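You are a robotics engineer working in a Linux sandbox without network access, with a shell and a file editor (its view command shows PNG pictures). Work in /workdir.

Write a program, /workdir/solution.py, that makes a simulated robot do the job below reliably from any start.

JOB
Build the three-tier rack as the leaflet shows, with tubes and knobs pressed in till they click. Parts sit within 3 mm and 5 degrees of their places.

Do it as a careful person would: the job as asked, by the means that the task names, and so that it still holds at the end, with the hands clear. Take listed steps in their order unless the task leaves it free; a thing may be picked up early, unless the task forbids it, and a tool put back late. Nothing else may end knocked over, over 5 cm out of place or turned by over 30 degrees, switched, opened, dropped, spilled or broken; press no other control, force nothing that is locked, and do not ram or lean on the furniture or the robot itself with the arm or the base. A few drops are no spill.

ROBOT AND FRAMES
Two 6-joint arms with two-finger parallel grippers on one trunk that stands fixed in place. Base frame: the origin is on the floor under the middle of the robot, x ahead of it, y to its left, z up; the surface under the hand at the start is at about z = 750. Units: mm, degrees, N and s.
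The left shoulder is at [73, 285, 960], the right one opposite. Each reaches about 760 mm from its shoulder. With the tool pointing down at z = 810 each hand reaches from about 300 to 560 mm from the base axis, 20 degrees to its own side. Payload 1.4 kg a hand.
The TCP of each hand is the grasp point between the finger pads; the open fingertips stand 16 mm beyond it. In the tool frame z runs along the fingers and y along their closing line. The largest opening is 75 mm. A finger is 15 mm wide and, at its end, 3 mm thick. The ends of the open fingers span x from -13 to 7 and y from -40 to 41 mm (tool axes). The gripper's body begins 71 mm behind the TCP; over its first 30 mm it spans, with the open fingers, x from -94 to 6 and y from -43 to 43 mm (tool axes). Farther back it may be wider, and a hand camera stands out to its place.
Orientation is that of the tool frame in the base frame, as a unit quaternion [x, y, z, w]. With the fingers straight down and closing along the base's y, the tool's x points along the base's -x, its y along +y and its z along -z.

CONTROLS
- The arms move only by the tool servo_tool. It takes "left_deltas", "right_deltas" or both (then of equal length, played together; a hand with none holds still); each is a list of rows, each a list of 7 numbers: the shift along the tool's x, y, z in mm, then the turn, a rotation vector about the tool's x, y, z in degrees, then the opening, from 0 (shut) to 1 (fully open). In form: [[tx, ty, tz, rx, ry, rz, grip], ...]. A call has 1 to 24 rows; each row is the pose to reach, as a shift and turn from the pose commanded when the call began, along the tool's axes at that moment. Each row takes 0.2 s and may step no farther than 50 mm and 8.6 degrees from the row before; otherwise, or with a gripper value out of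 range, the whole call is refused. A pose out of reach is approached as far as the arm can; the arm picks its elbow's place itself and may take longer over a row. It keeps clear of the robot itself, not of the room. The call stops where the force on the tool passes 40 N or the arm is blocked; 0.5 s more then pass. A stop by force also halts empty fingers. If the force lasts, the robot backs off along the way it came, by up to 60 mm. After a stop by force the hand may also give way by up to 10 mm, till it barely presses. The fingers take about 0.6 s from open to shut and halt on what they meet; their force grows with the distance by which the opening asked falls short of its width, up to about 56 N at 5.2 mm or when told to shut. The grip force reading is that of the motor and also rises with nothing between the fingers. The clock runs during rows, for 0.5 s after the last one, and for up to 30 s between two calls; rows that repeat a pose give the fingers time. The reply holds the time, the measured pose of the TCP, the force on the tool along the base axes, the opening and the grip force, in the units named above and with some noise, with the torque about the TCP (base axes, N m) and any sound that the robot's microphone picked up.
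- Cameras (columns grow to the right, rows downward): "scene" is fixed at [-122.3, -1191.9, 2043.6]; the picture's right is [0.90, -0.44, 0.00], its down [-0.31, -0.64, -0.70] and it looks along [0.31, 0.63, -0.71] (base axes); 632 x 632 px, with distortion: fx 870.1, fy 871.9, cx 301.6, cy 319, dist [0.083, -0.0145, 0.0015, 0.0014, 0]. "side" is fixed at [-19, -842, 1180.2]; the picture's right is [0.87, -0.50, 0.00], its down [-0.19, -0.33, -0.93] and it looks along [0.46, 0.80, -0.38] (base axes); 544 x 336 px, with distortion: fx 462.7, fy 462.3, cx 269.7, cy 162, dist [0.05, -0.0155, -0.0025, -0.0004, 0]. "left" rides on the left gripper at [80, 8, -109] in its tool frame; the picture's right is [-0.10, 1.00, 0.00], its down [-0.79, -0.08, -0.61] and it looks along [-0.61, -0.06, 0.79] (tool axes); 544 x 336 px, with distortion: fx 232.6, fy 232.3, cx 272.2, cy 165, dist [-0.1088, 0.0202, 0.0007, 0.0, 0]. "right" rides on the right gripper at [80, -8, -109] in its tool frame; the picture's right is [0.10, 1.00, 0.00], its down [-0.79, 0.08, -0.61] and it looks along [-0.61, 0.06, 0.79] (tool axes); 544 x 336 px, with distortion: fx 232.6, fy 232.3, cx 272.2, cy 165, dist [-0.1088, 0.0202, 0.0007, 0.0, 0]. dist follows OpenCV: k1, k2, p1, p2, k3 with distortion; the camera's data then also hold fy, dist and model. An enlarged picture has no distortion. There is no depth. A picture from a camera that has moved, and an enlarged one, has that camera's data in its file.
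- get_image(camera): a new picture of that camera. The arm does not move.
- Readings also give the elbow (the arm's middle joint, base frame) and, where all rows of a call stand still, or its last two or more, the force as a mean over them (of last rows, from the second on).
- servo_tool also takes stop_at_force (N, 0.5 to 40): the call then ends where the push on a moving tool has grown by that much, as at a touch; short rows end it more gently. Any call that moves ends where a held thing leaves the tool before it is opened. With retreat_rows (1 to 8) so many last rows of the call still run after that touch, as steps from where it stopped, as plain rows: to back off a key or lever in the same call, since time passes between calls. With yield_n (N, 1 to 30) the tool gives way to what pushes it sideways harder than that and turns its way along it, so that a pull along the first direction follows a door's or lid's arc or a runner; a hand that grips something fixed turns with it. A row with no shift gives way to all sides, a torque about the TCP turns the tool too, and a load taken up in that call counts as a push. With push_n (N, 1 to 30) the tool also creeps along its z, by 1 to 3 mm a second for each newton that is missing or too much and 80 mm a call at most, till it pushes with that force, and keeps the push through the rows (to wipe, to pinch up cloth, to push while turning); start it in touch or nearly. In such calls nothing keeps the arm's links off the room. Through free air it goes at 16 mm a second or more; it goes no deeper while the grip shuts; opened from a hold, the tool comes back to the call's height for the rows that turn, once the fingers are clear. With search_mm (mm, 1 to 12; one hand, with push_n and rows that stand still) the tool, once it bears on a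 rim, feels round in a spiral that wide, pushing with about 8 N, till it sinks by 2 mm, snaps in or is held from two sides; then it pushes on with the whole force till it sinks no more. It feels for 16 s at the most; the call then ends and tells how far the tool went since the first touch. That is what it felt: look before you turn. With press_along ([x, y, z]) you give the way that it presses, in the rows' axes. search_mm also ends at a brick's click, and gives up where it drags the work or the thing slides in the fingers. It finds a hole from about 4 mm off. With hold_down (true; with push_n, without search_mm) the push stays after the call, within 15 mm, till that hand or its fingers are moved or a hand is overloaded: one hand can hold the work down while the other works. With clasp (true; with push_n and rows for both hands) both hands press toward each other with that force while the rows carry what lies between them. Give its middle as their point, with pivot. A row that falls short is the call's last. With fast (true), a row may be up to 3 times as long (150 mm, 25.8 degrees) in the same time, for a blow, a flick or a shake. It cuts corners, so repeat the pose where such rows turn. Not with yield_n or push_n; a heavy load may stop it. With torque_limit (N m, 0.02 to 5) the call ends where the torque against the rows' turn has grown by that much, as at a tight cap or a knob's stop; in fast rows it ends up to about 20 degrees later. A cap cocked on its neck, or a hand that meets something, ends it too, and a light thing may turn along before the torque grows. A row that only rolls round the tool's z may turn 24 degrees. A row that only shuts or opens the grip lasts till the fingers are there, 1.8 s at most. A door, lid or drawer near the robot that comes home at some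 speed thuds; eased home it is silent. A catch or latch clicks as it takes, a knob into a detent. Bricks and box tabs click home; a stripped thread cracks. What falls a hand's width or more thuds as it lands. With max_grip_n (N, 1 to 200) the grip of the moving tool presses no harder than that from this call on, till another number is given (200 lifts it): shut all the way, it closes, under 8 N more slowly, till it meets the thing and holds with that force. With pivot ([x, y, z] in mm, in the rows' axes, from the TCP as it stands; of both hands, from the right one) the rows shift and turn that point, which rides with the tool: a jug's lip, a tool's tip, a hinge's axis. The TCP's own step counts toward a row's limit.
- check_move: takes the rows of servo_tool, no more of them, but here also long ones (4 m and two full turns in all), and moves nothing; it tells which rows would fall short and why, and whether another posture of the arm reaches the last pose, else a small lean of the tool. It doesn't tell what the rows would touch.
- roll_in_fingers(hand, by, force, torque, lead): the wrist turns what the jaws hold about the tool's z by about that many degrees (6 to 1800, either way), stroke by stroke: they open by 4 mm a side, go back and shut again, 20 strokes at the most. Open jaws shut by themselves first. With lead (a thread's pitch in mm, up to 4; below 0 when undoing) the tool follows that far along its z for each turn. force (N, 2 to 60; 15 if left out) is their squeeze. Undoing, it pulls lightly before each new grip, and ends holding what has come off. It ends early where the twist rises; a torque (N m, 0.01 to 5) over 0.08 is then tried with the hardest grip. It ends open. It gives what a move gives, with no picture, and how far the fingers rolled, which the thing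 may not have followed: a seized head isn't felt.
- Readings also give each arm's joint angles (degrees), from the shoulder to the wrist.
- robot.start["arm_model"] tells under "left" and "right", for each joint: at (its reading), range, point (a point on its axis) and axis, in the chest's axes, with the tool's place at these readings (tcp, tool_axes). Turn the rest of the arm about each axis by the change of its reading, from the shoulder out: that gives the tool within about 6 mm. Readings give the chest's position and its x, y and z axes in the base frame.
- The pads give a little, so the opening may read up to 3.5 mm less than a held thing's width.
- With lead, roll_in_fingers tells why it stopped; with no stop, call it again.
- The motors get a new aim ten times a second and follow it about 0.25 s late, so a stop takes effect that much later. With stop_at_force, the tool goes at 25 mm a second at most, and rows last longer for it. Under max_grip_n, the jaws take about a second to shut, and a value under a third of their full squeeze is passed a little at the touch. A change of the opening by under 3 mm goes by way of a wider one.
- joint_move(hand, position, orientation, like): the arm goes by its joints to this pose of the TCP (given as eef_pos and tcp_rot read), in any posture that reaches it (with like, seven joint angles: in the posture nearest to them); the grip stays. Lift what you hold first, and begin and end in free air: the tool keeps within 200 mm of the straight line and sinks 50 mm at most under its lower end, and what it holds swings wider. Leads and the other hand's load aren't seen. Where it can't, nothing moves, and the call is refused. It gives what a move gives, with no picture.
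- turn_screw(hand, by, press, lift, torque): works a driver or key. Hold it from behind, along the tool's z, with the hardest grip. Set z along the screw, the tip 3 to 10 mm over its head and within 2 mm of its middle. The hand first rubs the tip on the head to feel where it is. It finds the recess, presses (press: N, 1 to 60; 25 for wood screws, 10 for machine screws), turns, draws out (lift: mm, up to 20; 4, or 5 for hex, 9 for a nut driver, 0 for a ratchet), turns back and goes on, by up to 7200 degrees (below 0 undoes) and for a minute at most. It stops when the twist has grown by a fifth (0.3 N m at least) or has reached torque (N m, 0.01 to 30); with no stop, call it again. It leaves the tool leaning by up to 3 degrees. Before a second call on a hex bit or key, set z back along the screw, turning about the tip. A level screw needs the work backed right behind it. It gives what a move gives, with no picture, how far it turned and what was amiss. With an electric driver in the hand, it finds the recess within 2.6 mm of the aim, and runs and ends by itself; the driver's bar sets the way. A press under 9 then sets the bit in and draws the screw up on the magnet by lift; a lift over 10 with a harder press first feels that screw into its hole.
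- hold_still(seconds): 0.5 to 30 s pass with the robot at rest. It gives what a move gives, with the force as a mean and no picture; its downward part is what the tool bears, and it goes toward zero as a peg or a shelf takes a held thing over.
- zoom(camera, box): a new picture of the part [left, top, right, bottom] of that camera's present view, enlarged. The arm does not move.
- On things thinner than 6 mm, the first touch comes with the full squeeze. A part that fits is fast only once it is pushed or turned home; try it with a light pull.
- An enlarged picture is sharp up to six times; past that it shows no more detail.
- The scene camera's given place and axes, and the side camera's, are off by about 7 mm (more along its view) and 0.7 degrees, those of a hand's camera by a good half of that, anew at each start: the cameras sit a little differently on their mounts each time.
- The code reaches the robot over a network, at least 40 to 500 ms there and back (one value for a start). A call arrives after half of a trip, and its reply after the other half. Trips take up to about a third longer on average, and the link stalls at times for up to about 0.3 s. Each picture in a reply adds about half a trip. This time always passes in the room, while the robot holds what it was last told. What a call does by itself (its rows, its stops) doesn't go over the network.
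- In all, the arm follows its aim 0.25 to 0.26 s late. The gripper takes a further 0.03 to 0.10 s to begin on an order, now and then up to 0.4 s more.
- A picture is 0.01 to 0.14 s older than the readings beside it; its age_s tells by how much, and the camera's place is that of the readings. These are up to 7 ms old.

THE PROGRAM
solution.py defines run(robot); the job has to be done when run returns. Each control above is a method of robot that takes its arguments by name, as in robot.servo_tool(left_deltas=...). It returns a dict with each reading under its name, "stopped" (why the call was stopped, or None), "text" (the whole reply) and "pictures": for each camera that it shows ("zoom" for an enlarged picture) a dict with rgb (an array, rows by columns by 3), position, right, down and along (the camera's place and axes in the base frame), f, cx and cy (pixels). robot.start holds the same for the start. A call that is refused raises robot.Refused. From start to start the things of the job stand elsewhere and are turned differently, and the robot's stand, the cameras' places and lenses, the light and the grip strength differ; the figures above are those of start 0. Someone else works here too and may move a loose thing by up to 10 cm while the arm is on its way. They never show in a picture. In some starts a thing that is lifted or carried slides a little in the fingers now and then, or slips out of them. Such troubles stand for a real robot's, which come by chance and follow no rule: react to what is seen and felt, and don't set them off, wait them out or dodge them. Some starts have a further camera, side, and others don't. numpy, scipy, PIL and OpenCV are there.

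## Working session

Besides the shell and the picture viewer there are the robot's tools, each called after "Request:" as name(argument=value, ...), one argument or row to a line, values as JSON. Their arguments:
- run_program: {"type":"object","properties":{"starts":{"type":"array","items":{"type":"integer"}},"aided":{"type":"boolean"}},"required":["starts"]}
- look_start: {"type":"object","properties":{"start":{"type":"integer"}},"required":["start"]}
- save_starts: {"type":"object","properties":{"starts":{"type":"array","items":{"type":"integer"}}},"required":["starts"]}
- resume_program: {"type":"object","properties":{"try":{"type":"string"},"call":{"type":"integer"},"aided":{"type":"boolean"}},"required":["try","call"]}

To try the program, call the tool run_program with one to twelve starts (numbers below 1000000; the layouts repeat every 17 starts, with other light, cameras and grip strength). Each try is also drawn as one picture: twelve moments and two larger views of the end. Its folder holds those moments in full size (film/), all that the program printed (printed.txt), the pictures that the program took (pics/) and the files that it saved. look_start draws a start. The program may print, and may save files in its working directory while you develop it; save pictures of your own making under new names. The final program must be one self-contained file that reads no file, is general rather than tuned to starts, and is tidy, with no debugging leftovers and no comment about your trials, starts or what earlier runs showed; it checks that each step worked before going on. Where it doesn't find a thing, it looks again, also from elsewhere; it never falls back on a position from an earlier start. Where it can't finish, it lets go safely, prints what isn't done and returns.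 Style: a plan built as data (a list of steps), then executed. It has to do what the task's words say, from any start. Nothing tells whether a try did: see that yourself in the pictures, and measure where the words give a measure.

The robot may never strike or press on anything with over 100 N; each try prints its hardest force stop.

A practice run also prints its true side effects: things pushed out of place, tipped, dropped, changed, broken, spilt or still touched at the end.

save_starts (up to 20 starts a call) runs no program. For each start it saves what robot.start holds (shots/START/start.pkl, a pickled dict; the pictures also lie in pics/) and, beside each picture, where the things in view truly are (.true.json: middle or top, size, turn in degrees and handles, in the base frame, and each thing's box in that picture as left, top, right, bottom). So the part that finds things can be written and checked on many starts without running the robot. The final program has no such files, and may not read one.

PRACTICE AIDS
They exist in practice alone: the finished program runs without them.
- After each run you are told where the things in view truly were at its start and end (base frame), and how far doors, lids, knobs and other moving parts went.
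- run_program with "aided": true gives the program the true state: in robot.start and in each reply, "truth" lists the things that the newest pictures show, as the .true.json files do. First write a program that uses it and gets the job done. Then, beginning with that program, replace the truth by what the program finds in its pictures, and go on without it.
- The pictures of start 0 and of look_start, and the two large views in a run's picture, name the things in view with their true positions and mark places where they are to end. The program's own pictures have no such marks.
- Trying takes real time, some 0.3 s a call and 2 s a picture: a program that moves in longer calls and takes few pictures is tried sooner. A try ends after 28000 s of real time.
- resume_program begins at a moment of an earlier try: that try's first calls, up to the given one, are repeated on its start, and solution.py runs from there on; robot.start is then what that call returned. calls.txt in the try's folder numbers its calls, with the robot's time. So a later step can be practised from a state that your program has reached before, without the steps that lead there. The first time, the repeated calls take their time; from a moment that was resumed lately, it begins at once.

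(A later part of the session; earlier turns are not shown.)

```bash
cd /workdir && cat src/i_job.py src/z_dev.py
```

```text
# ---------------------------------------------------------------- handling the parts

ATTEMPTS = 8
PRESS_FORCES = (7, 11, 15, 19, 24, 29)


class Builder(Bench):
    def __init__(self, robot):
        super().__init__(robot)
        self.site, self.trays = None, []
        self.grasp = None       # by which the part in hand was taken

    def loose(self, kind):
        return [part for part in self.parts if part.kind is kind and part.seat is None and part.parent is None]

    def holder(self):
        return next((arm for arm in self.arms if arm.held), None)

    # ---- deciding

    def seats(self, step):
        """For each free seat of this step the goals that fill it; the farthest from the right arm comes first."""
        if step.kind is GREEN:
            return [[Goal(self.site @ twin, None) for twin in GREEN.twins()]]
        tray = self.trays[step.tier]
        taken = [part.pose[:3, 3] for part in self.parts if part.parent is tray]
        free = [seat for seat in step.kind.seats if all(norm(seat[:3, 3] - place) > 10 for place in taken)]
        free.sort(key=lambda seat: -norm((tray.world() @ seat)[:2, 3] - arm_base(-1)[:2]))
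        return [[Goal(seat @ twin, tray) for twin in step.kind.twins()] for seat in free]

    def choose(self, kind, seats):
        """The part and grasp with which to fill a seat, or else with which to put a part where it is handier."""
        if not self.loose(kind):
            self.search([kind])
        if not self.loose(kind):
            raise Trouble(f"no {kind.name} is to be seen")
        distance = {part: norm(part.middle() - self.site[:3, 3]) for part in self.loose(kind)}
        planners = [Planner(part, self.room([part]).cloud) for part in sorted(distance, key=distance.get)[:4]]
        for goals in seats:
            options = [planner.best(self.arms, kind.grasps, planner.part.world(), goals) for planner in planners]
            if any(options):
                return min(filter(None, options), key=lambda option: option.cost + distance[option.part] / 100)
        for planner in planners:
            option = self.detour(planner, self.arms, kind.grasps, planner.part.world(), planner, sum(seats, []))
            if option:
                return option
        raise Trouble(f"there is no way to take a {kind.name} to its place")

    def detour(self, first, arms, grasps, start, second, goals):
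        """The best way to a free place on the table from which the second planner can go on to the goals."""
        kind, options = first.part.kind, []
        for place in free_places(self, first.part, np.vstack([first.room.cloud, second.room.cloud])):
            for angle in range(0, kind.period or 1, 30):
                rest = move(*place) @ move(z=kind.stand) @ rz(angle)
                onward = second.best(self.arms, kind.grasps, rest, goals)
                option = onward and first.best(arms, grasps, start, [Goal(rest @ twin, None) for twin in kind.twins()])
                if option:
                    options.append(option._replace(cost=option.cost + onward.cost))
            if len(options) >= (12 if kind.period else 3):
                break
        return min(options, key=lambda option: option.cost, default=None)

    def onward(self, arm, seats):
        """Where the part in hand can go as it is held."""
        part = arm.held
        planner, grasps = Planner(part, self.room([part]).cloud), [self.grasp._replace(pose=inv(part.pose))]
        option = next(filter(None, (planner.best([arm], grasps, None, goals) for goals in seats)), None)
        option = option or self.detour(planner, [arm], grasps, None, planner, sum(seats, []))
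        if option is None:
            raise Trouble(f"there is nowhere to put the {part.kind.name}")
        return option.goal

    # ---- taking and letting go

    def pick(self, option):
        """Measure the part from above and take it. Says whether it was still where the option assumed."""
        arm, part, grasp = option.arm, option.part, option.grasp
        expected = part.world()
        arm.forget_look()
        self.travel(arm, arm.joints(move(z=HOVER) @ expected @ grasp.pose))
        arm.set_grip(grasp.opening)
        if self.locate(arm, part) is not part:
            return False
        change = offset(part.world() @ grasp.pose, expected @ grasp.pose)
        if norm(change[:3]) > 12 or norm(change[3:]) > 7:
            return False
        arm.trust_look()
        tool = part.world() @ grasp.pose
        arm.slide(move(z=HOVER - 15) @ tool, tool)
        arm.settle(1.5)
        arm.set_grip(0)
        if not 0.35 * grasp.width < arm.opening < grasp.width + 2.5:
            part.failed_grasps.append(grasp.pose[:3, 1])
            arm.set_grip(grasp.opening)
            raise Trouble(f"the fingers did not close on the {part.kind.name}")
        slip = offset(inv(tool) @ arm.hand.pose, np.eye(4)) * [1, 0, 1, 0, 1, 0]
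        part.set_held(arm.hand, inv(grasp.pose @ nudge(np.eye(4), slip)))
        arm.held, self.grasp = part, grasp
        arm.relax()
        arm.slide(move(z=HOVER) @ arm.hand.pose)
        self.check_hold(arm)
        return True

    def check_hold(self, arm):
        if arm.opening < 0.35 * self.grasp.width:
            raise Slipped(f"the {arm.held.kind.name} slipped out of the fingers")

    def let_go(self, arm):
        arm.relax()
        part, arm.held = arm.held, None
        part.set_loose(part.world())
        arm.set_grip(self.grasp.opening)

    def rise(self, arm, height):
        """Go straight up by this much, or as far as the arm can."""
        start = arm.pose_at(arm.aim)
        for z in np.arange(height, 0, -5):
            q = arm.reach(move(z=z) @ start)
            if q is not None and joint_room(q - arm.bias) > 1:
                return arm.slide(move(z=z) @ start)

    def set_down(self, arm, goal):
        """Stand the part in hand on the table, and measure it there."""
        part = arm.held

        def tool(height):
            return move(z=height) @ goal.pose @ inv(part.pose)

        arm.forget_look()
        self.travel(arm, arm.joints(tool(HOVER)))
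        self.check_hold(arm)
        self.fit([self.view(arm, part.corners(12))], [part], [part])
        arm.slide(tool(HOVER - 15), tool(12))
        arm.settle(1.5)
        arm.slide(tool(-4), pace=4)
        self.let_go(arm)
        self.rise(arm, HOVER)
        return self.locate(arm, part)

    # ---- putting a part into its seat

    def watch(self, arms, part, goal):
        """Measure a part against its seat. Gives how far each entry point is from where it has to end."""
        kind, tray = part.kind, goal.tray
        pegs = [p for p in self.parts if p.parent is tray and p.kind is TUBE and kind in TRAYS]
        frame = np.vstack([part.corners(10), apply(goal.world(), kind.entry[:, None] + box(*[(-28, 28)] * 3)).reshape(-1, 3)])
        if not self.fit([self.view(arm, frame) for arm in arms], [part, tray, *pegs], [part, *(pegs or [tray])]):
            raise Trouble(f"the {kind.name} and its seat are not both to be seen")
        for arm in self.arms:
            arm.trust_look()
        return apply(inv(goal.world()) @ part.world(), kind.entry) - kind.entry

    def insert(self, arm, goal):
        part, kind, watcher = arm.held, arm.held.kind, self.other(arm)

        def tool(gap, aside=0.0):
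            return goal.over(kind, gap, aside) @ inv(part.pose)

        arm.forget_look()
        self.travel(arm, arm.joints(tool(APPROACH, 1.8 * kind.aside)))
        self.check_hold(arm)
        points = np.vstack([apply(goal.over(kind, gap), kind.entry) for gap in (0, 6, 14, 25)])
        screens = solids_of(p for p in self.parts if p not in (part, goal.tray) and not (kind in TRAYS and p.seat))
        watcher.forget_look()
        self.travel(watcher, viewpoint(self, watcher, arm, [arm.q, arm.joints(tool(-kind.depth))], points, screens))
        self.watch(self.arms, part, goal)
        for _ in range(4):
            self.line_up(arm, goal, tool)
            arm.heard = False
            arm.slide(tool(-7), pace=3)
            if self.watch([watcher], part, goal)[:, 2].max() < kind.depth - 2.5:
                break
            arm.slide(tool(6), pace=5)
        else:
            raise Trouble(f"the {kind.name} does not go in")
        (self.press_home if kind.clicks else self.lower_home)(arm, goal, tool)
        self.let_go(arm)
        self.rise(arm, 45)
        part.set_seated(goal)
        self.verify(part, goal)

    def line_up(self, arm, goal, tool):
        """Bring the entry points just over their place, correcting by sight."""
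        part, kind = arm.held, arm.held.kind
        for tries in range(5):
            arm.run_up(tool(4, kind.aside))
            error = self.watch(self.arms, part, goal)[:, :2] + [kind.aside, 0]
            if (np.abs(error) < (0.8 + 0.15 * tries) * kind.leeway).all():
                break
        if kind.aside:
            arm.slide(tool(4, -2), pace=4)

    def press_home(self, arm, goal, tool):
        part = arm.held
        arm.slide(tool(-part.kind.depth), pace=4)
        for force in PRESS_FORCES:
            if arm.heard:
                break
            arm.push(-force * goal.world()[:3, 2], apply(part.world(), part.kind.entry[0]))
        arm.relax()
        if not arm.heard:
            raise Trouble(f"the {part.kind.name} did not click")

    def lower_home(self, arm, goal, tool):
        part = arm.held
        for _ in range(3):
            arm.slide(tool(-part.kind.depth - 2), pace=4)
            height = self.watch(self.arms, part, goal)[:, 2].max()
            if height < 1.5:
                return
        if height > 5:
            raise Trouble(f"the {part.kind.name} does not go all the way in")

    def verify(self, part, goal):
        """Measure a part that has been let go. If it is not in its place it counts as loose."""
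        part.cov = spread(1.5, 1.5, 1.5, 1.5, 1.5, 1.5)
        try:
            self.watch(self.arms, part, goal)
            change = offset(part.pose, goal.pose)
            if not part.kind.clicks and (norm(change[:3]) > 2.5 or norm(change[3:]) > 4.5):
                raise Trouble(f"the {part.kind.name} does not sit in its place")
        except Trouble:
            if not part.kind.clicks:
                part.set_loose(part.world())
                raise

    # ---- the steps

    def attempt(self, action, *arguments):
        """Repeat an action till it reports that it is done, backing off after any trouble."""
        for _ in range(ATTEMPTS):
            try:
                if action(*arguments):
                    return
            except Trouble as trouble:
                print("Starting over:", trouble)
                self.back_off(isinstance(trouble, Slipped))
        raise Trouble("it failed again and again")

    def back_off(self, slipped):
        arm = self.holder()
        if arm and (slipped or arm.opening < 0.35 * self.grasp.width):
            self.parts.remove(arm.held)
            arm.held = None
            arm.set_grip(self.grasp.opening)
        for arm in self.arms:
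            load = arm.held and (arm.held.shape, arm.held.pose)
            if self.room([arm.held]).clearance(arm, arm.q, arm.opening, load) < 8:
                arm.relax()
                self.rise(arm, 55)

    def clear_site(self):
        """Move one cup or knob that the rack would cover or shut in. Says whether there was none."""
        rack = rack_cloud(self.site)
        for part in [p for p in self.parts if p.kind in (CUP, KNOB)]:
            cloud = self.room([part]).cloud
            now, later = Planner(part, cloud), Planner(part, np.vstack([rack, self.fixtures]))
            arm = self.holder()
            if arm is None:
                near = KDTree(rack[:, :2]).query(apply(part.world(), part.shape.cloud)[:, :2])[0].min() < 22
                lift = later.best(self.arms, part.kind.grasps, None, [Goal(part.world(), None)])
                if lift and lift.cost < 4 and not near:
                    continue
                way = self.arms, part.kind.grasps, part.world()
            elif arm.held is part:
                way = [arm], [self.grasp._replace(pose=inv(part.pose))], None
            else:
                continue
            top = Part(CREAM, self.site @ move(z=2 * TIER))
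            goals = [Goal(seat @ twin, top) for seat in part.kind.seats[:2] for twin in part.kind.twins()]
            option = self.detour(now, *way, later, goals)
            if option:
                if arm or self.pick(option):
                    self.set_down(option.arm, option.goal)
                return False
        return True

    def fill_seat(self, step):
        """Take one part one move closer to a seat of this step. Says whether it is now seated."""
        seats, arm = self.seats(step), self.holder()
        if step.kind is GREEN and not arm and self.found_rack():
            return True
        if arm:
            goal = self.onward(arm, seats)
        else:
            option = self.choose(step.kind, seats)
            if not self.pick(option):
                return False
            arm, goal = option.arm, option.goal
        part = arm.held
        if goal.tray is None:
            self.set_down(arm, goal)
            return False
        self.insert(arm, goal)
        if step.kind in TRAYS:
            self.trays.append(part)
        return True

    def found_rack(self):
        """Make the green tray the foot of the rack if it stands level at the site."""
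        for tray in self.loose(GREEN):
            pose = tray.world()
            turn = min(angle_between(pose[:3, 0], sign * self.site[:3, 0]) for sign in (1, -1))
            if norm(pose[:3, 3] - self.site[:3, 3]) < 14 and turn < 8 and angle_between(pose[:3, 2], UP) < 2:
                tray.seat, tray.drift = Goal(pose, None), RACK_DRIFT
                self.site, self.trays = pose, [tray]
        return bool(self.trays)

    def prepare(self):
        self.calibrate()
        self.survey()
        self.site = choose_site(self, self.loose(GREEN)[0])
        self.attempt(self.clear_site)

    def finish(self):
        for arm in self.arms:
            self.park(arm)


def run(robot):
    builder = Builder(robot)
    builder.prepare()
    for step in PLAN:
        builder.attempt(builder.fill_seat, step)
    builder.finish()
# ================================================================ DEV ONLY
import pickle as _pk, time as _tm, os as _os, traceback as _tb, sys as _sys
np.set_printoptions(precision=1, suppress=True, linewidth=170, sign=' ')
class _D: log=None; n=0; calls=0; t=0; fits=0; truth={}; save=True; pics=[]
def L(*a):
    if _D.log is None:_D.log=open('log.txt','w')
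    print(f'[{_D.calls} {_D.t:.0f}s]',*a,file=_D.log,flush=True)
class _Rec:
    def __init__(s,r):s._r=r;s.start=r.start;s.Refused=r.Refused;s._f=open('rec.pkl','wb');s._keep('start',{},r.start)
    def _keep(s,name,kw,rep):
        _D.t=rep.get('time_s',_D.t);d=dict(rep);d.pop('text',None)
        d['pictures']={k:{**p,'rgb':cv2.imencode('.png',p['rgb'])[1]} for k,p in (rep.get('pictures') or {}).items() if k in('left','right','zoom')}
        _pk.dump((name,kw,d),s._f);s._f.flush()
        for t in rep.get('truth') or []:_D.truth.setdefault(t['name'],[]).append(t)
    def __getattr__(s,name):
        def f(**kw):
            rep=getattr(s._r,name)(**kw);_D.calls+=1;s._keep(name,kw,rep)
            if rep.get('stopped') or rep.get('heard'):L(name,'STOP',rep.get('stopped'),'HEARD',rep.get('heard'))
            return rep
        return f
def draw_fit(f,name):
    ims=[]
    for v in f.views:
        im=(255*(np.clip(v.image[:,:,::-1],0,255)/255)**.6).astype(np.uint8).copy()
        for t in f.traces:
            if t.view is v:
                e=t.rows@f.step;w=t.window(.6);pl,st=t.match(e,w/2)
                for u,ok in zip(t.pixels+t.normals*e[:,None],(abs(pl-e)<w)&(st>.4)):cv2.circle(im,tuple(np.round(u*16).astype(int)),12,(0,255,0) if ok else (0,0,255),-1,cv2.LINE_AA,4)
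        ims.append(cv2.resize(im,(544,336)))
    cv2.imwrite(name,np.hstack(ims),[cv2.IMWRITE_JPEG_QUALITY,85])
_Fit=Fit.__init__
def _fit(s,views,parts,scenery=(),rank=0):
    t=_tm.process_time();_Fit(s,views,parts,scenery,rank);_D.fits+=1
    nm=lambda p:getattr(getattr(p,'kind',None),'name','fingers').split()[0]
    if views[0].lens.distortion is None or nm(parts[0])=='fingers':
        L(f'  fit{_D.fits} r{rank} {_tm.process_time()-t:.2f}s',*[f'{nm(p)} {s.quality[p]:.2f}'+str([f"{a:.2f}/{len(t.points)}" for t,a in s.shares.items() if t.part is p]).replace("'","") for p in parts],parts[0].world()[:3,3],f'col {colour_share(views[0],parts[0]):.2f}' if hasattr(parts[0],'kind') else '')
        if _D.save:draw_fit(s,f'f{_D.fits:03d}.jpg')
Fit.__init__=_fit
_sb=Bench.solve_bias
def _solve(s,sights,tray):
    w=_sb(s,sights,tray);L('bias',*[np.r_[a.bias,offset(a.footing@move(*arm_base(a.side)),move(*arm_base(a.side)))[:5]].round(1).tolist() for a in s.arms],f'worst {w:.2f}',tray.pose[:3,3]);return w
Bench.solve_bias=_solve
def show_parts(b):
    for p in b.parts:
        T=p.world();L('part',p.kind.name,p.middle(),f'yaw {bearing(T[:3,0]):.1f} tilt {angle_between(T[:3,2],UP):.1f} bottom {p.bottom():.1f}')
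def _wrap(cls,name,after=None,before=None):
    f=getattr(cls,name)
    def g(s,*a,**k):
        if before:before(s,*a,**k)
        r=f(s,*a,**k)
        if after:after(s,r,*a,**k)
        return r
    setattr(cls,name,g)
def _tool(T):
    return f'{T[:3,3]} hd {bearing(-T[:3,0]+T[:3,2]*1e-3):.0f} lean {angle_between(T[:3,2],-UP):.0f}'
def _opt(o):
    return f'{o.part.kind.name} at {o.part.middle()} {o.arm.name} cost {o.cost:.1f} pick {_tool(o.part.world()@o.grasp.pose)} place {_tool(o.goal.world()@o.grasp.pose)} {"seat" if o.goal.tray else "TABLE"}'
_wrap(Builder,'pick',lambda s,r,o:L('picked',r,f'open {o.arm.opening:.1f}'),lambda s,o:L('PICK',_opt(o)))
_wrap(Builder,'watch',lambda s,r,arms,p,g:L('watch',len(arms),str(r).replace('\n',''),'rot',offset(inv(g.world())@p.world(),np.eye(4))[3:],'miss',(s.holder() or arms[0]).miss()[:3]))
_wrap(Arm,'push',lambda s,r,f,p:L('push',f,s.hand.pose[:3,3],s.heard))
_wrap(Arm,'set_grip',lambda s,r,o:L('grip',s.name,o,f'{s.opening:.1f}','miss',s.miss()))
_wrap(Bench,'travel',lambda s,r,a,q:L('travel',a.name,_tool(a.hand.pose),'miss',a.miss()[:3]))
def _surveyed(s,r):
    show_parts(s);L('missing',{k.name:s.missing(k) for k in KINDS if s.missing(k)})
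_wrap(Bench,'survey',_surveyed)
def draw_map(s,name):
    im=cv2.cvtColor((60+np.clip(s.space,0,40)*2+80*(s.space>0)).astype(np.uint8),cv2.COLOR_GRAY2BGR);im=cv2.resize(im,None,fx=3,fy=3,interpolation=0)
    for c,col in [(s.fixtures,(0,120,200)),(rack_cloud(s.site)[::5],(255,0,0))]+[(apply(p.world(),p.shape.cloud),(0,0,255)) for p in s.parts]:
        for u in ((c[:,:2]-[BENCH[0][0],BENCH[1][0]])*3/MAP_CELL+1).astype(int):cv2.circle(im,tuple(u),0,col)
    cv2.imwrite(name,im.transpose(1,0,2)[::-1,::-1])
class _P(_pk.Pickler):
    def persistent_id(s,o):
        if isinstance(o,Kind):return 'K'+o.name
        if isinstance(o,Shape):return 'S'+[k.name for k in KINDS if k.shape is o][0]
        if isinstance(o,_Rec):return 'R'
        if isinstance(o,type) and o.__module__==__name__:return 'C'+o.__name__
class _U(_pk.Unpickler):
    def persistent_load(s,i):
        if i=='R':return s.robot
        if i[0]=='C':return globals()[i[1:]]
        k=[k for k in KINDS if k.name==i[1:]][0];return k if i[0]=='K' else k.shape
def load_state(path,robot=None):
    u=_U(open(path,'rb'));u.robot=robot;return u.load()
def _save(s,n):
    _P(open(f'state_{_D.calls:04d}.pkl','wb')).dump((n,_D.calls,s))
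_attempt=Builder.attempt
def _att(s,action,*a):
    def act(*a):
        _save(s,_D.n);t=_tm.process_time()
        try:return action(*a)
        except Trouble as e:L('TROUBLE',repr(e),'|'.join(f.name for f in _tb.extract_tb(e.__traceback__)[1:] if f.name not in('g','f')));raise
    if not a:draw_map(s,'map.png');L('site',s.site[:3,3],bearing(s.site[:3,0]))
    else:L('======== STEP',_D.n,a[0].kind.name,a[0].tier)
    _attempt(s,act,*a)
    _D.n=_D.n+1 if a else 0
    if _D.n>=_D.stop:raise SystemExit
Builder.attempt=_att
_run=run
def run(robot):
    t=_tm.process_time();R=_Rec(robot);_D.n=-1
    cfg={};exec(open('/workdir/dev.cfg').read(),cfg);_D.stop=cfg.get('stop',99)
    try:
        if robot.start['time_s']>0:
            import glob
            best=None
            for path in cfg['resume']:
                st=load_state(path,R)
                d=sum(norm(np.delete(np.array(robot.start[a.name+'_joint angles']),2)-a.reading) for a in st[2].arms) if 'left_joint angles' in robot.start else 0
                if best is None or d<best[0]:best=(d,st,path)
            _D.n,_D.calls,b=best[1];L('resume',best[2],best[0])
            if _D.n<0:b.attempt(b.clear_site)
            for step in PLAN[_D.n:]:b.attempt(b.fill_seat,step)
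            b.finish()
        else:_run(R)
    except SystemExit:pass
    except Exception:L(_tb.format_exc());print(_tb.format_exc()[-400:])
    import resource;print(f'step {_D.n} calls {_D.calls} sim {_D.t:.0f}s cpu {_tm.process_time()-t:.0f}s mem {resource.getrusage(0).ru_maxrss//1024}')
```

```bash
cd /workdir && grep -v "^\[[0-9]* [0-9]*s\]   fit" runs/011_start5/log.txt | cut -c1-220 | head -120; echo "stop=99" > dev.cfg
```

```text
[4 3s] travel right [ 291.7 -362.8 1001.4] hd -15 lean 25 miss [ 0.1  0.7 -1.4]
[8 7s] travel left [ 337.7   76.5  943.4] hd -39 lean 15 miss [-2.  -1.3 -0. ]
[10 7s] bias [0.0, 0.3, 0.4, 3.2, 2.1, -0.5, 0.0, -0.0, -0.1, 0.1, 0.1] [-0.0, -0.0, -0.0, -0.0, -0.0, 0.0, 0.0, 0.0, 0.0, 0.0, 0.0] worst 0.20 [ 363.2   56.3  796. ]
[11 10s] travel left [ 380.9  174.8  953.1] hd -89 lean 30 miss [ 1.3 -1.   0.9]
[12 10s] bias [0.0, 0.4, 0.4, 3.0, 1.1, -3.1, 0.0, 0.0, -0.1, 0.4, -0.1] [0.0, -0.0, 0.0, -0.0, 0.0, 0.0, 0.0, 0.0, 0.0, 0.0, 0.0] worst 1.02 [ 360.7   53.8  796. ]
[13 13s] travel left [ 322.5  131.2  914.3] hd -90 lean 35 miss [-0.7 -0.3 -1.3]
[14 13s] bias [0.0, 0.2, 0.6, 3.2, 1.1, -3.4, 0.0, -0.0, -0.6, 0.4, -0.2] [-0.0, -0.0, -0.0, 0.0, -0.0, 0.0, 0.0, 0.0, 0.0, 0.0, 0.0] worst 1.61 [ 358.4   54.1  796. ]
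[15 15s] travel left [ 380.9   52.7  951.2] hd -89 lean 1 miss [ 1.1 -1.1  0.9]
[16 15s] bias [0.0, 0.3, 0.6, 3.1, 1.0, -3.6, 0.0, 0.0, -0.5, 0.4, -0.2] [0.0, 0.0, 0.0, 0.0, 0.0, 0.0, 0.0, 0.0, 0.0, 0.0, 0.0] worst 2.02 [ 358.1   53.1  796. ]
[17 19s] travel left [ 305.2  118.5  913.3] hd -15 lean 36 miss [-0.7  0.4 -1.4]
[18 19s] bias [0.0, 0.3, 0.7, 3.1, 0.9, -3.4, 0.0, 0.0, -0.7, 0.4, -0.3] [-0.0, -0.0, -0.0, 0.0, -0.0, 0.0, 0.0, 0.0, 0.0, 0.0, 0.0] worst 2.44 [ 358.1   53.5  796. ]
[19 22s] travel left [310.1  -3.9 931.7] hd -15 lean 25 miss [ 1.2 -1.7  0.2]
[20 22s] bias [0.0, 0.1, 0.7, 3.0, 0.9, -3.1, -0.0, 0.0, -0.8, 0.5, -0.2] [0.0, 0.0, 0.0, -0.0, -0.0, -0.0, 0.0, 0.0, 0.0, 0.0, 0.0] worst 2.40 [ 358.6   53.2  796. ]
[21 26s] travel left [  291.9   360.7  1001.7] hd 15 lean 25 miss [-0.2  1.1 -1.4]
[22 29s] travel right [ 319.2    5.5  941.5] hd 50 lean 15 miss [-2.2 -0.6  1. ]
[24 29s] bias [-0.5, 0.1, 0.7, 3.0, 0.9, -3.0, 0.5, -0.2, -0.8, 0.5, -0.2] [-0.1, 0.1, 0.2, 1.8, -0.8, 2.4, -0.5, 0.2, 0.0, -0.0, 0.1] worst 2.43 [ 361.1   55.4  796. ]
[25 32s] travel right [397.3 -98.3 939.2] hd 74 lean 35 miss [ 0.9 -0.2  1.1]
[26 32s] bias [-0.1, 0.1, 0.7, 3.0, 0.9, -3.1, 0.8, 1.3, -0.8, 0.5, -0.2] [0.4, -0.1, 0.0, 1.8, -0.2, 3.2, -0.8, -1.3, 0.3, -0.2, 0.4] worst 2.39 [ 360.1   55.4  796. ]
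[27 35s] travel right [306.8 -95.6 940.6] hd 99 lean 35 miss [-1.9  0.  -1.4]
[28 35s] bias [-0.1, 0.1, 0.7, 3.0, 0.9, -3.1, 0.8, 1.7, -0.8, 0.5, -0.2] [0.4, -0.1, 0.2, 1.7, -0.1, 3.2, -0.8, -1.7, 0.6, -0.1, 0.4] worst 2.39 [ 360.3   55.9  796. ]
[29 38s] travel right [337.9 -65.2 906.8] hd 50 lean 35 miss [ 1.5  0.8  2.2]
[30 38s] bias [-0.1, 0.1, 0.7, 3.0, 0.9, -3.2, 0.8, 1.7, -0.8, 0.5, -0.2] [0.5, -0.2, 0.3, 1.5, -0.1, 3.3, -0.8, -1.7, 0.9, -0.1, 0.3] worst 2.39 [ 360.2   55.7  796. ]
[31 40s] travel right [293.4 -45.3 911.6] hd 25 lean 35 miss [-1.2 -0.7 -1.6]
[32 40s] bias [-0.1, 0.2, 0.7, 3.0, 0.9, -3.2, 0.9, 2.0, -0.8, 0.5, -0.2] [0.5, -0.2, 0.4, 1.4, -0.1, 3.4, -0.9, -2.0, 0.9, -0.1, 0.3] worst 2.39 [ 360.1   55.9  796. ]
[33 43s] travel right [ 265.8   49.   981.1] hd -0 lean 14 miss [ 0.5  1.8  2. ]
[34 43s] bias [-0.1, 0.2, 0.7, 3.0, 1.0, -3.2, 1.0, 2.3, -0.8, 0.5, -0.2] [0.6, -0.2, 0.6, 1.0, -0.2, 3.6, -1.0, -2.3, 1.6, -0.2, 0.3] worst 2.41 [ 360.3   56.3  796. ]
[35 47s] travel right [ 291.5 -363.8 1002. ] hd -15 lean 25 miss [-0.4 -0.5 -1.5]
[36 49s] travel right [ 314.5 -265.   983.5] hd 8 lean 5 miss [ 2.1 -1.   1.5]
[53 56s] travel right [ 206.6 -111.8  985.4] hd 52 lean 4 miss [ 0.3 -1.2 -0.3]
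[62 60s] travel right [396.5 -55.1 982.2] hd 36 lean 8 miss [ 2.4 -0.3  1.6]
[72 67s] travel right [ 478.7 -331.1  982.5] hd -3 lean 12 miss [-0.6 -0.4  1.8]
[78 73s] travel right [ 333.7 -502.   985.5] hd -35 lean 2 miss [ 0.6 -0.   0.1]
[83 76s] travel right [ 206.6 -404.7  987.3] hd -35 lean 8 miss [-0.  -0.7 -1.2]
[86 79s] travel right [ 291.  -363.2 1001.7] hd -14 lean 25 miss [ 0.  -1.1 -1.2]
[87 81s] travel left [ 316.5  264.8  984.1] hd -7 lean 4 miss [ 1.9  1.   0.8]
[93 88s] travel left [ 207.1  110.5  982.7] hd -51 lean 4 miss [ 1.5  2.5  0.4]
[95 91s] travel left [ 399.4   54.7  982.7] hd -36 lean 8 miss [ 1.3  0.4  0.6]
[97 95s] travel left [ 482.3  330.8  984.1] hd 4 lean 12 miss [-2.4  0.6  2.1]
[100 99s] travel left [ 335.4  500.   986.1] hd 36 lean 2 miss [ 0.6  1.9  1. ]
[102 100s] travel left [ 208.3  404.2  986.4] hd 35 lean 8 miss [ 0.   1.1 -0.7]
[104 103s] travel left [  293.7   361.9  1001.7] hd 15 lean 26 miss [-1.1  2.1 -1. ]
[104 103s] part green tray [ 360.3   56.3  773. ] yaw 140.0 tilt 0.1 bottom 749.9
[104 103s] part divider [ 332.4 -178.4  778.6] yaw 90.9 tilt 0.3 bottom 755.5
[104 103s] part divider [ 334.3 -248.5  778.6] yaw 91.0 tilt 0.5 bottom 755.5
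[104 103s] part divider [ 336.9 -319.2  779.2] yaw 91.2 tilt 0.9 bottom 756.0
[104 103s] part tube [ 495.9 -273.2  806.1] yaw -0.1 tilt 1.2 bottom 756.0
[104 103s] part tube [ 494.6 -160.4  803.8] yaw 0.1 tilt 1.6 bottom 753.7
[104 103s] part tube [ 494.6 -217.2  805.6] yaw -0.2 tilt 1.3 bottom 755.5
[104 103s] part tube [ 548.5 -160.   804. ] yaw 0.2 tilt 1.2 bottom 753.9
[104 103s] part tube [ 551.8 -272.2  804.6] yaw -0.1 tilt 1.7 bottom 754.4
[104 103s] part tube [ 552.5 -215.8  802.6] yaw -1.1 tilt 1.8 bottom 752.5
[104 103s] part knob [ 306.9 -111.3  765.9] yaw -0.2 tilt 0.6 bottom 750.3
[104 103s] part knob [482.3 -89.3 764.6] yaw 0.0 tilt 0.4 bottom 749.1
[104 103s] part cup [ 244.5  285.7  787.3] yaw 65.1 tilt 1.0 bottom 762.9
[104 103s] part knob [ 683.4 -198.9  763.1] yaw -0.1 tilt 0.5 bottom 747.5
[104 103s] part tube [ 499.2 -333.   807.7] yaw -0.1 tilt 1.1 bottom 757.6
[104 103s] part tube [ 554.9 -332.4  806.6] yaw 0.1 tilt 1.2 bottom 756.5
[104 103s] part knob [ 325.1 -275.1  771.9] yaw -0.1 tilt 0.5 bottom 756.4
[104 103s] part cream tray [ 388.6  364.3  777. ] yaw 79.1 tilt 0.9 bottom 756.3
[104 103s] part cup [ 274.1  455.   779.8] yaw -77.5 tilt 2.6 bottom 755.1
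[104 103s] part pink tray [ 529.7  340.7  778.8] yaw 79.4 tilt 0.9 bottom 758.2
[104 103s] missing {}
[104 103s] site [ 320.   20.  796.] 150.0
[104 103s] ======== STEP 0 green tray 0
[104 103s] PICK green tray at [ 360.3   56.3  773. ] left cost 0.8 pick [ 416.9   78.7  783.5] hd -40 lean 22 place [ 371.9   51.8  783.4] hd -30 lean 22 TABLE
[105 124s] travel left [ 415.8   77.5  847.9] hd -40 lean 22 miss [ 1.2  1.2  0.6]
[106 125s] grip left 24 23.5 miss [-0.9  3.4  0.1  0.4  0.2  0.3]
[112 132s] grip left 0 2.7 miss [ 1.4 -0.1 -0.  -0.2 -0.2 -0. ]
[114 135s] picked True open 2.7
[115 137s] travel left [ 371.2   52.8  846.4] hd -30 lean 22 miss [-0.3 -0.4  2. ]
[121 144s] grip left 24 23.5 miss [ 0.3  0.2 -0.6 -0.1  0.   0. ]
[123 147s] ======== STEP 1 divider 0
[123 147s] PICK divider at [ 332.4 -178.4  778.6] right cost 0.3 pick [ 329.4 -178.3  794. ] hd 1 lean 22 place [ 320.1   17.2  801.7] hd 60 lean 22 seat
[124 149s] travel right [ 330.8 -178.3  858.8] hd 1 lean 22 miss [-1.4  0.   0.2]
[125 151s] grip right 22 22.0 miss [-0.3  0.1  1.4  0.2 -0.3  0.1]
[128 154s] grip right 0 3.1 miss [ 0.8 -0.5  0.9  0.  -0.1  0.1]
[130 158s] picked True open 3.1
[131 161s] travel left [  292.4   363.   1001.6] hd 14 lean 25 miss [ 0.3  1.  -0.9]
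[132 164s] travel right [ 321.5   16.   857.9] hd 60 lean 22 miss [-1.3 -0.1 -0.6]
[133 166s] travel left [ 259.5  161.6  987.4] hd -7 lean 22 miss [ 0.5 -1.2  1.5]
[135 166s] watch 2 [[-4.  -1.6 52.7] [-4.6 -1.6 55.5]] rot [-1.6  0.2 -0.4] miss [-1.3 -1.1 -0.3]
[139 170s] watch 2 [[ 0.4 -1.3 35.1] [ 0.7 -1.3 35.6]] rot [-0.3 -0.2  0.2] miss [-0.3 -0.7  0.4]
[143 173s] watch 2 [[-0.2 -1.5 35.8] [-0.1 -1.5 35.8]] rot [ 0.  -0.1  0.1] miss [-0.7 -1.4 -0.6]
[145 175s] watch 1 [[-0.1 -0.6 24.5] [-0.1 -0.6 24.2]] rot [ 0.2 -0.1 -0. ] miss [ 0.2  0.4 -0.1]
[148 178s] watch 2 [[ 0.2 -0.8  0.2] [ 0.3 -0.7  0.5]] rot [-0.2  0.1  0.1] miss [-0.1 -1.7 -2. ]
[150 180s] grip right 22 22.2 miss [ 0.   1.  -0.6 -0.   0.   0.1]
[153 182s] watch 2 [[ 0.3 -0.7  0.4] [ 0.3 -0.7  0.5]] rot [-0.   0.2 -0. ] miss [ 0.2 -0.3  0.4]
[153 182s] ======== STEP 2 tube 0
[153 182s] PICK tube at [ 494.6 -160.4  803.8] right cost 0.0 pick [ 494.  -160.5  823.6] hd 20 lean 20 place [ 413.5    9.8  853.5] hd 50 lean 22 seat
[154 185s] travel right [ 492.4 -160.9  887.1] hd 20 lean 20 miss [ 1.6  0.4  1.5]
[155 186s] grip right 34 34.1 miss [ 1.5  0.6  1.3  0.1 -0.3 -0.1]
[158 190s] grip right 0 12.8 miss [-0.8  0.3 -0.3  0.2  0.1 -0.1]
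[160 193s] picked True open 12.7
[161 196s] travel right [ 413.8   10.4  892.3] hd 49 lean 22 miss [ 0.1 -0.2  0.5]
[162 198s] travel left [ 349.7  173.2  968.1] hd -19 lean 34 miss [-0.   0.1  2.4]
[164 198s] watch 2 [[-0.2  0.2 41.1]] rot [ 0.9 -0.6 -0.5] miss [-0.3 -1.4  1.1]
[168 201s] watch 2 [[  1.5   0.4  17.2]] rot [ 0.2 -0.2  0.1] miss [-1.1 -0.5  0.4]
[172 204s] watch 2 [[  2.3   0.5  20.1]] rot [-0.1 -0.6  0.3] miss [-0.8 -1.5 -1.5]
[176 207s] watch 2 [[-0.5  0.  16.1]] rot [-0.   0.2 -0. ] miss [ 0.2  0.1  1.4]
[178 209s] watch 1 [[ 0.5 -0.6  7.1]] rot [-0.1  0.4 -0.3] miss [-0.  -0.4 -0.8]
[180 212s] servo_tool STOP None HEARD snap
[180 212s] push [ 0. -0. -7.] [ 415.2   11.7  851.4] True
[183 216s] grip right 34 33.2 miss [-0.4  0.4  0.   0.   0.   0. ]
[186 218s] watch 2 [[ 0.1 -0.1  0.9]] rot [ 0.3  0.1 -0. ] miss [ 0.7 -0.6  3.1]
```

Request:
run_program(
  starts=[5,12],
)

```text
start 5: the program ran to its end; ended at 419 s after 349 calls; force stops 0; side effects: rack middle is still touched; picture: runs/012_start5/film.png
truly, at the start (base frame, mm): green bottom tray middle [371.0, 50.0, 773.0], turned 139.0 degrees; pink middle tray middle [541.0, 328.0, 777.0], turned -101.0 degrees; cream top tray middle [404.0, 356.0, 777.0], turned -101.0 degrees; hanging cup middle [288.0, 453.0, 782.0], turned 102.0 degrees; hanging cup middle [253.0, 295.0, 782.0], turned -26.0 degrees; tray divider middle [345.0, -180.0, 781.0], turned -90.0 degrees; tray divider middle [345.0, -250.0, 781.0], turned -90.0 degrees; tray divider middle [345.0, -320.0, 781.0], turned -90.0 degrees; rack tube middle [560.0, -166.0, 808.0], turned 90.0 degrees; rack tube middle [560.0, -222.0, 808.0], turned 90.0 degrees; rack tube middle [560.0, -278.0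, 808.0], turned 90.0 degrees; rack tube middle [560.0, -334.0, 808.0], turned 90.0 degrees; rack tube middle [505.0, -166.0, 808.0], turned 90.0 degrees; rack tube middle [505.0, -222.0, 808.0], turned 90.0 degrees; rack tube middle [505.0, -278.0, 808.0], turned 90.0 degrees; rack tube middle [505.0, -334.0, 808.0], turned 90.0 degrees
truly, at the end (base frame, mm): green bottom tray middle [331.0, 15.0, 773.0], turned 149.0 degrees; pink middle tray middle [328.0, 15.0, 911.0], turned 149.0 degrees; cream top tray middle [404.0, 356.0, 777.0], turned -101.0 degrees; hanging cup middle [288.0, 453.0, 782.0], turned 102.0 degrees; hanging cup middle [253.0, 295.0, 782.0], turned -26.0 degrees; tray divider middle [331.0, 16.0, 785.0], turned -31.0 degrees; tray divider middle [345.0, -250.0, 781.0], turned -90.0 degrees; tray divider middle [345.0, -320.0, 781.0], turned -90.0 degrees; rack tube middle [278.0, 93.0, 833.0], turned 139.0 degrees; rack tube middle [237.0, 26.0, 833.0], turned 158.0 degrees; rack tube middle [560.0, -278.0, 808.0], turned 90.0 degrees; rack tube middle [560.0, -334.0, 808.0], turned 90.0 degrees; rack tube middle [424.0, 4.0, 833.0], turned 119.0 degrees; rack tube middle [383.0, -63.0, 833.0], turned 99.0 degrees; rack tube middle [505.0, -278.0, 808.0], turned 90.0 degrees; rack tube middle [505.0, -334.0, 808.0], turned 90.0 degrees
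Starting over: the pink tray and its seat are not both to be seen
Starting over: the pink tray and its seat are not both to be seen
Starting over: the pink tray and its seat are not both to be seen
Starting over: the pink tray and its seat are not both to be seen
Starting over: the pink tray and its seat are not both to be seen
Starting over: the pink tray and its seat are not both to be seen
Starting over: the pink tray and its seat are not both to be seen
Starting over: the pink tray and its seat are not both to be seen
069, in run
    else:_run(R)
         ~~~~^^^
  File "solution.py", line 1954, in run
    builder.attempt(builder.fill_seat, step)
    ~~~~~~~~~~~~~~~^^^^^^^^^^^^^^^^^^^^^^^^^
  File "solution.py", line 2049, in _att
    _attempt(s,act,*a)
    ~~~~~~~~^^^^^^^^^^
  File "solution.py", line 1868, in attempt
    raise Trouble("it failed again and again")
<run_path>.Trouble: it failed again and again

step 6 calls 349 sim 419s cpu 95s mem 223

start 12: the program ran to its end; ended at 620 s after 386 calls; force stops 0; side effects: rack middle is still touched; picture: runs/012_start12/film.png
truly, at the start (base frame, mm): green bottom tray middle [305.0, 123.0, 773.0], turned -49.0 degrees; pink middle tray middle [493.0, 409.0, 777.0], turned -92.0 degrees; cream top tray middle [353.0, 415.0, 777.0], turned -92.0 degrees; hanging cup middle [205.0, 453.0, 780.0], turned -141.0 degrees; hanging cup middle [470.0, 224.0, 774.0], turned -57.0 degrees; tray divider middle [295.0, -80.0, 781.0], turned -90.0 degrees; tray divider middle [295.0, -150.0, 781.0], turned -90.0 degrees; tray divider middle [295.0, -220.0, 781.0], turned -90.0 degrees; rack tube middle [510.0, -66.0, 808.0], turned 90.0 degrees; rack tube middle [510.0, -122.0, 808.0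], turned 90.0 degrees; rack tube middle [510.0, -178.0, 808.0], turned 90.0 degrees; rack tube middle [510.0, -234.0, 808.0], turned 90.0 degrees; rack tube middle [455.0, -66.0, 808.0], turned 90.0 degrees; rack tube middle [455.0, -122.0, 808.0], turned 90.0 degrees; rack tube middle [455.0, -178.0, 808.0], turned 90.0 degrees; rack tube middle [455.0, -234.0, 808.0], turned 90.0 degrees
truly, at the end (base frame, mm): green bottom tray middle [282.0, 79.0, 773.0], turned -30.0 degrees; pink middle tray middle [279.0, 80.0, 959.0], turned 150.0 degrees; cream top tray middle [353.0, 415.0, 777.0], turned -92.0 degrees; hanging cup middle [205.0, 453.0, 780.0], turned -141.0 degrees; hanging cup middle [470.0, 224.0, 774.0], turned -57.0 degrees; tray divider middle [282.0, 79.0, 785.0], turned -30.0 degrees; tray divider middle [295.0, -150.0, 781.0], turned -90.0 degrees; tray divider middle [295.0, -220.0, 781.0], turned -90.0 degrees; rack tube middle [336.0, 2.0, 833.0], turned 119.0 degrees; rack tube middle [189.0, 89.0, 833.0], turned 159.0 degrees; rack tube middle [510.0, -178.0, 808.0], turned 90.0 degrees; rack tube middle [510.0, -234.0, 808.0], turned 90.0 degrees; rack tube middle [376.0, 69.0, 833.0], turned 120.0 degrees; rack tube middle [228.0, 156.0, 833.0], turned 140.0 degrees; rack tube middle [455.0, -178.0, 808.0], turned 90.0 degrees; rack tube middle [455.0, -234.0, 808.0], turned 90.0 degrees
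Starting over: the pink tray and its seat are not both to be seen
Starting over: the pink tray and its seat are not both to be seen
Starting over: the pink tray and its seat are not both to be seen
Starting over: the pink tray and its seat are not both to be seen
Starting over: the pink tray and its seat are not both to be seen
Starting over: the pink tray and its seat are not both to be seen
Starting over: the pink tray and its seat are not both to be seen
Starting over: the pink tray and its seat are not both to be seen
069, in run
    else:_run(R)
         ~~~~^^^
  File "solution.py", line 1954, in run
    builder.attempt(builder.fill_seat, step)
    ~~~~~~~~~~~~~~~^^^^^^^^^^^^^^^^^^^^^^^^^
  File "solution.py", line 2049, in _att
    _attempt(s,act,*a)
    ~~~~~~~~^^^^^^^^^^
  File "solution.py", line 1868, in attempt
    raise Trouble("it failed again and again")
<run_path>.Trouble: it failed again and again

step 6 calls 386 sim 620s cpu 100s mem 219
```

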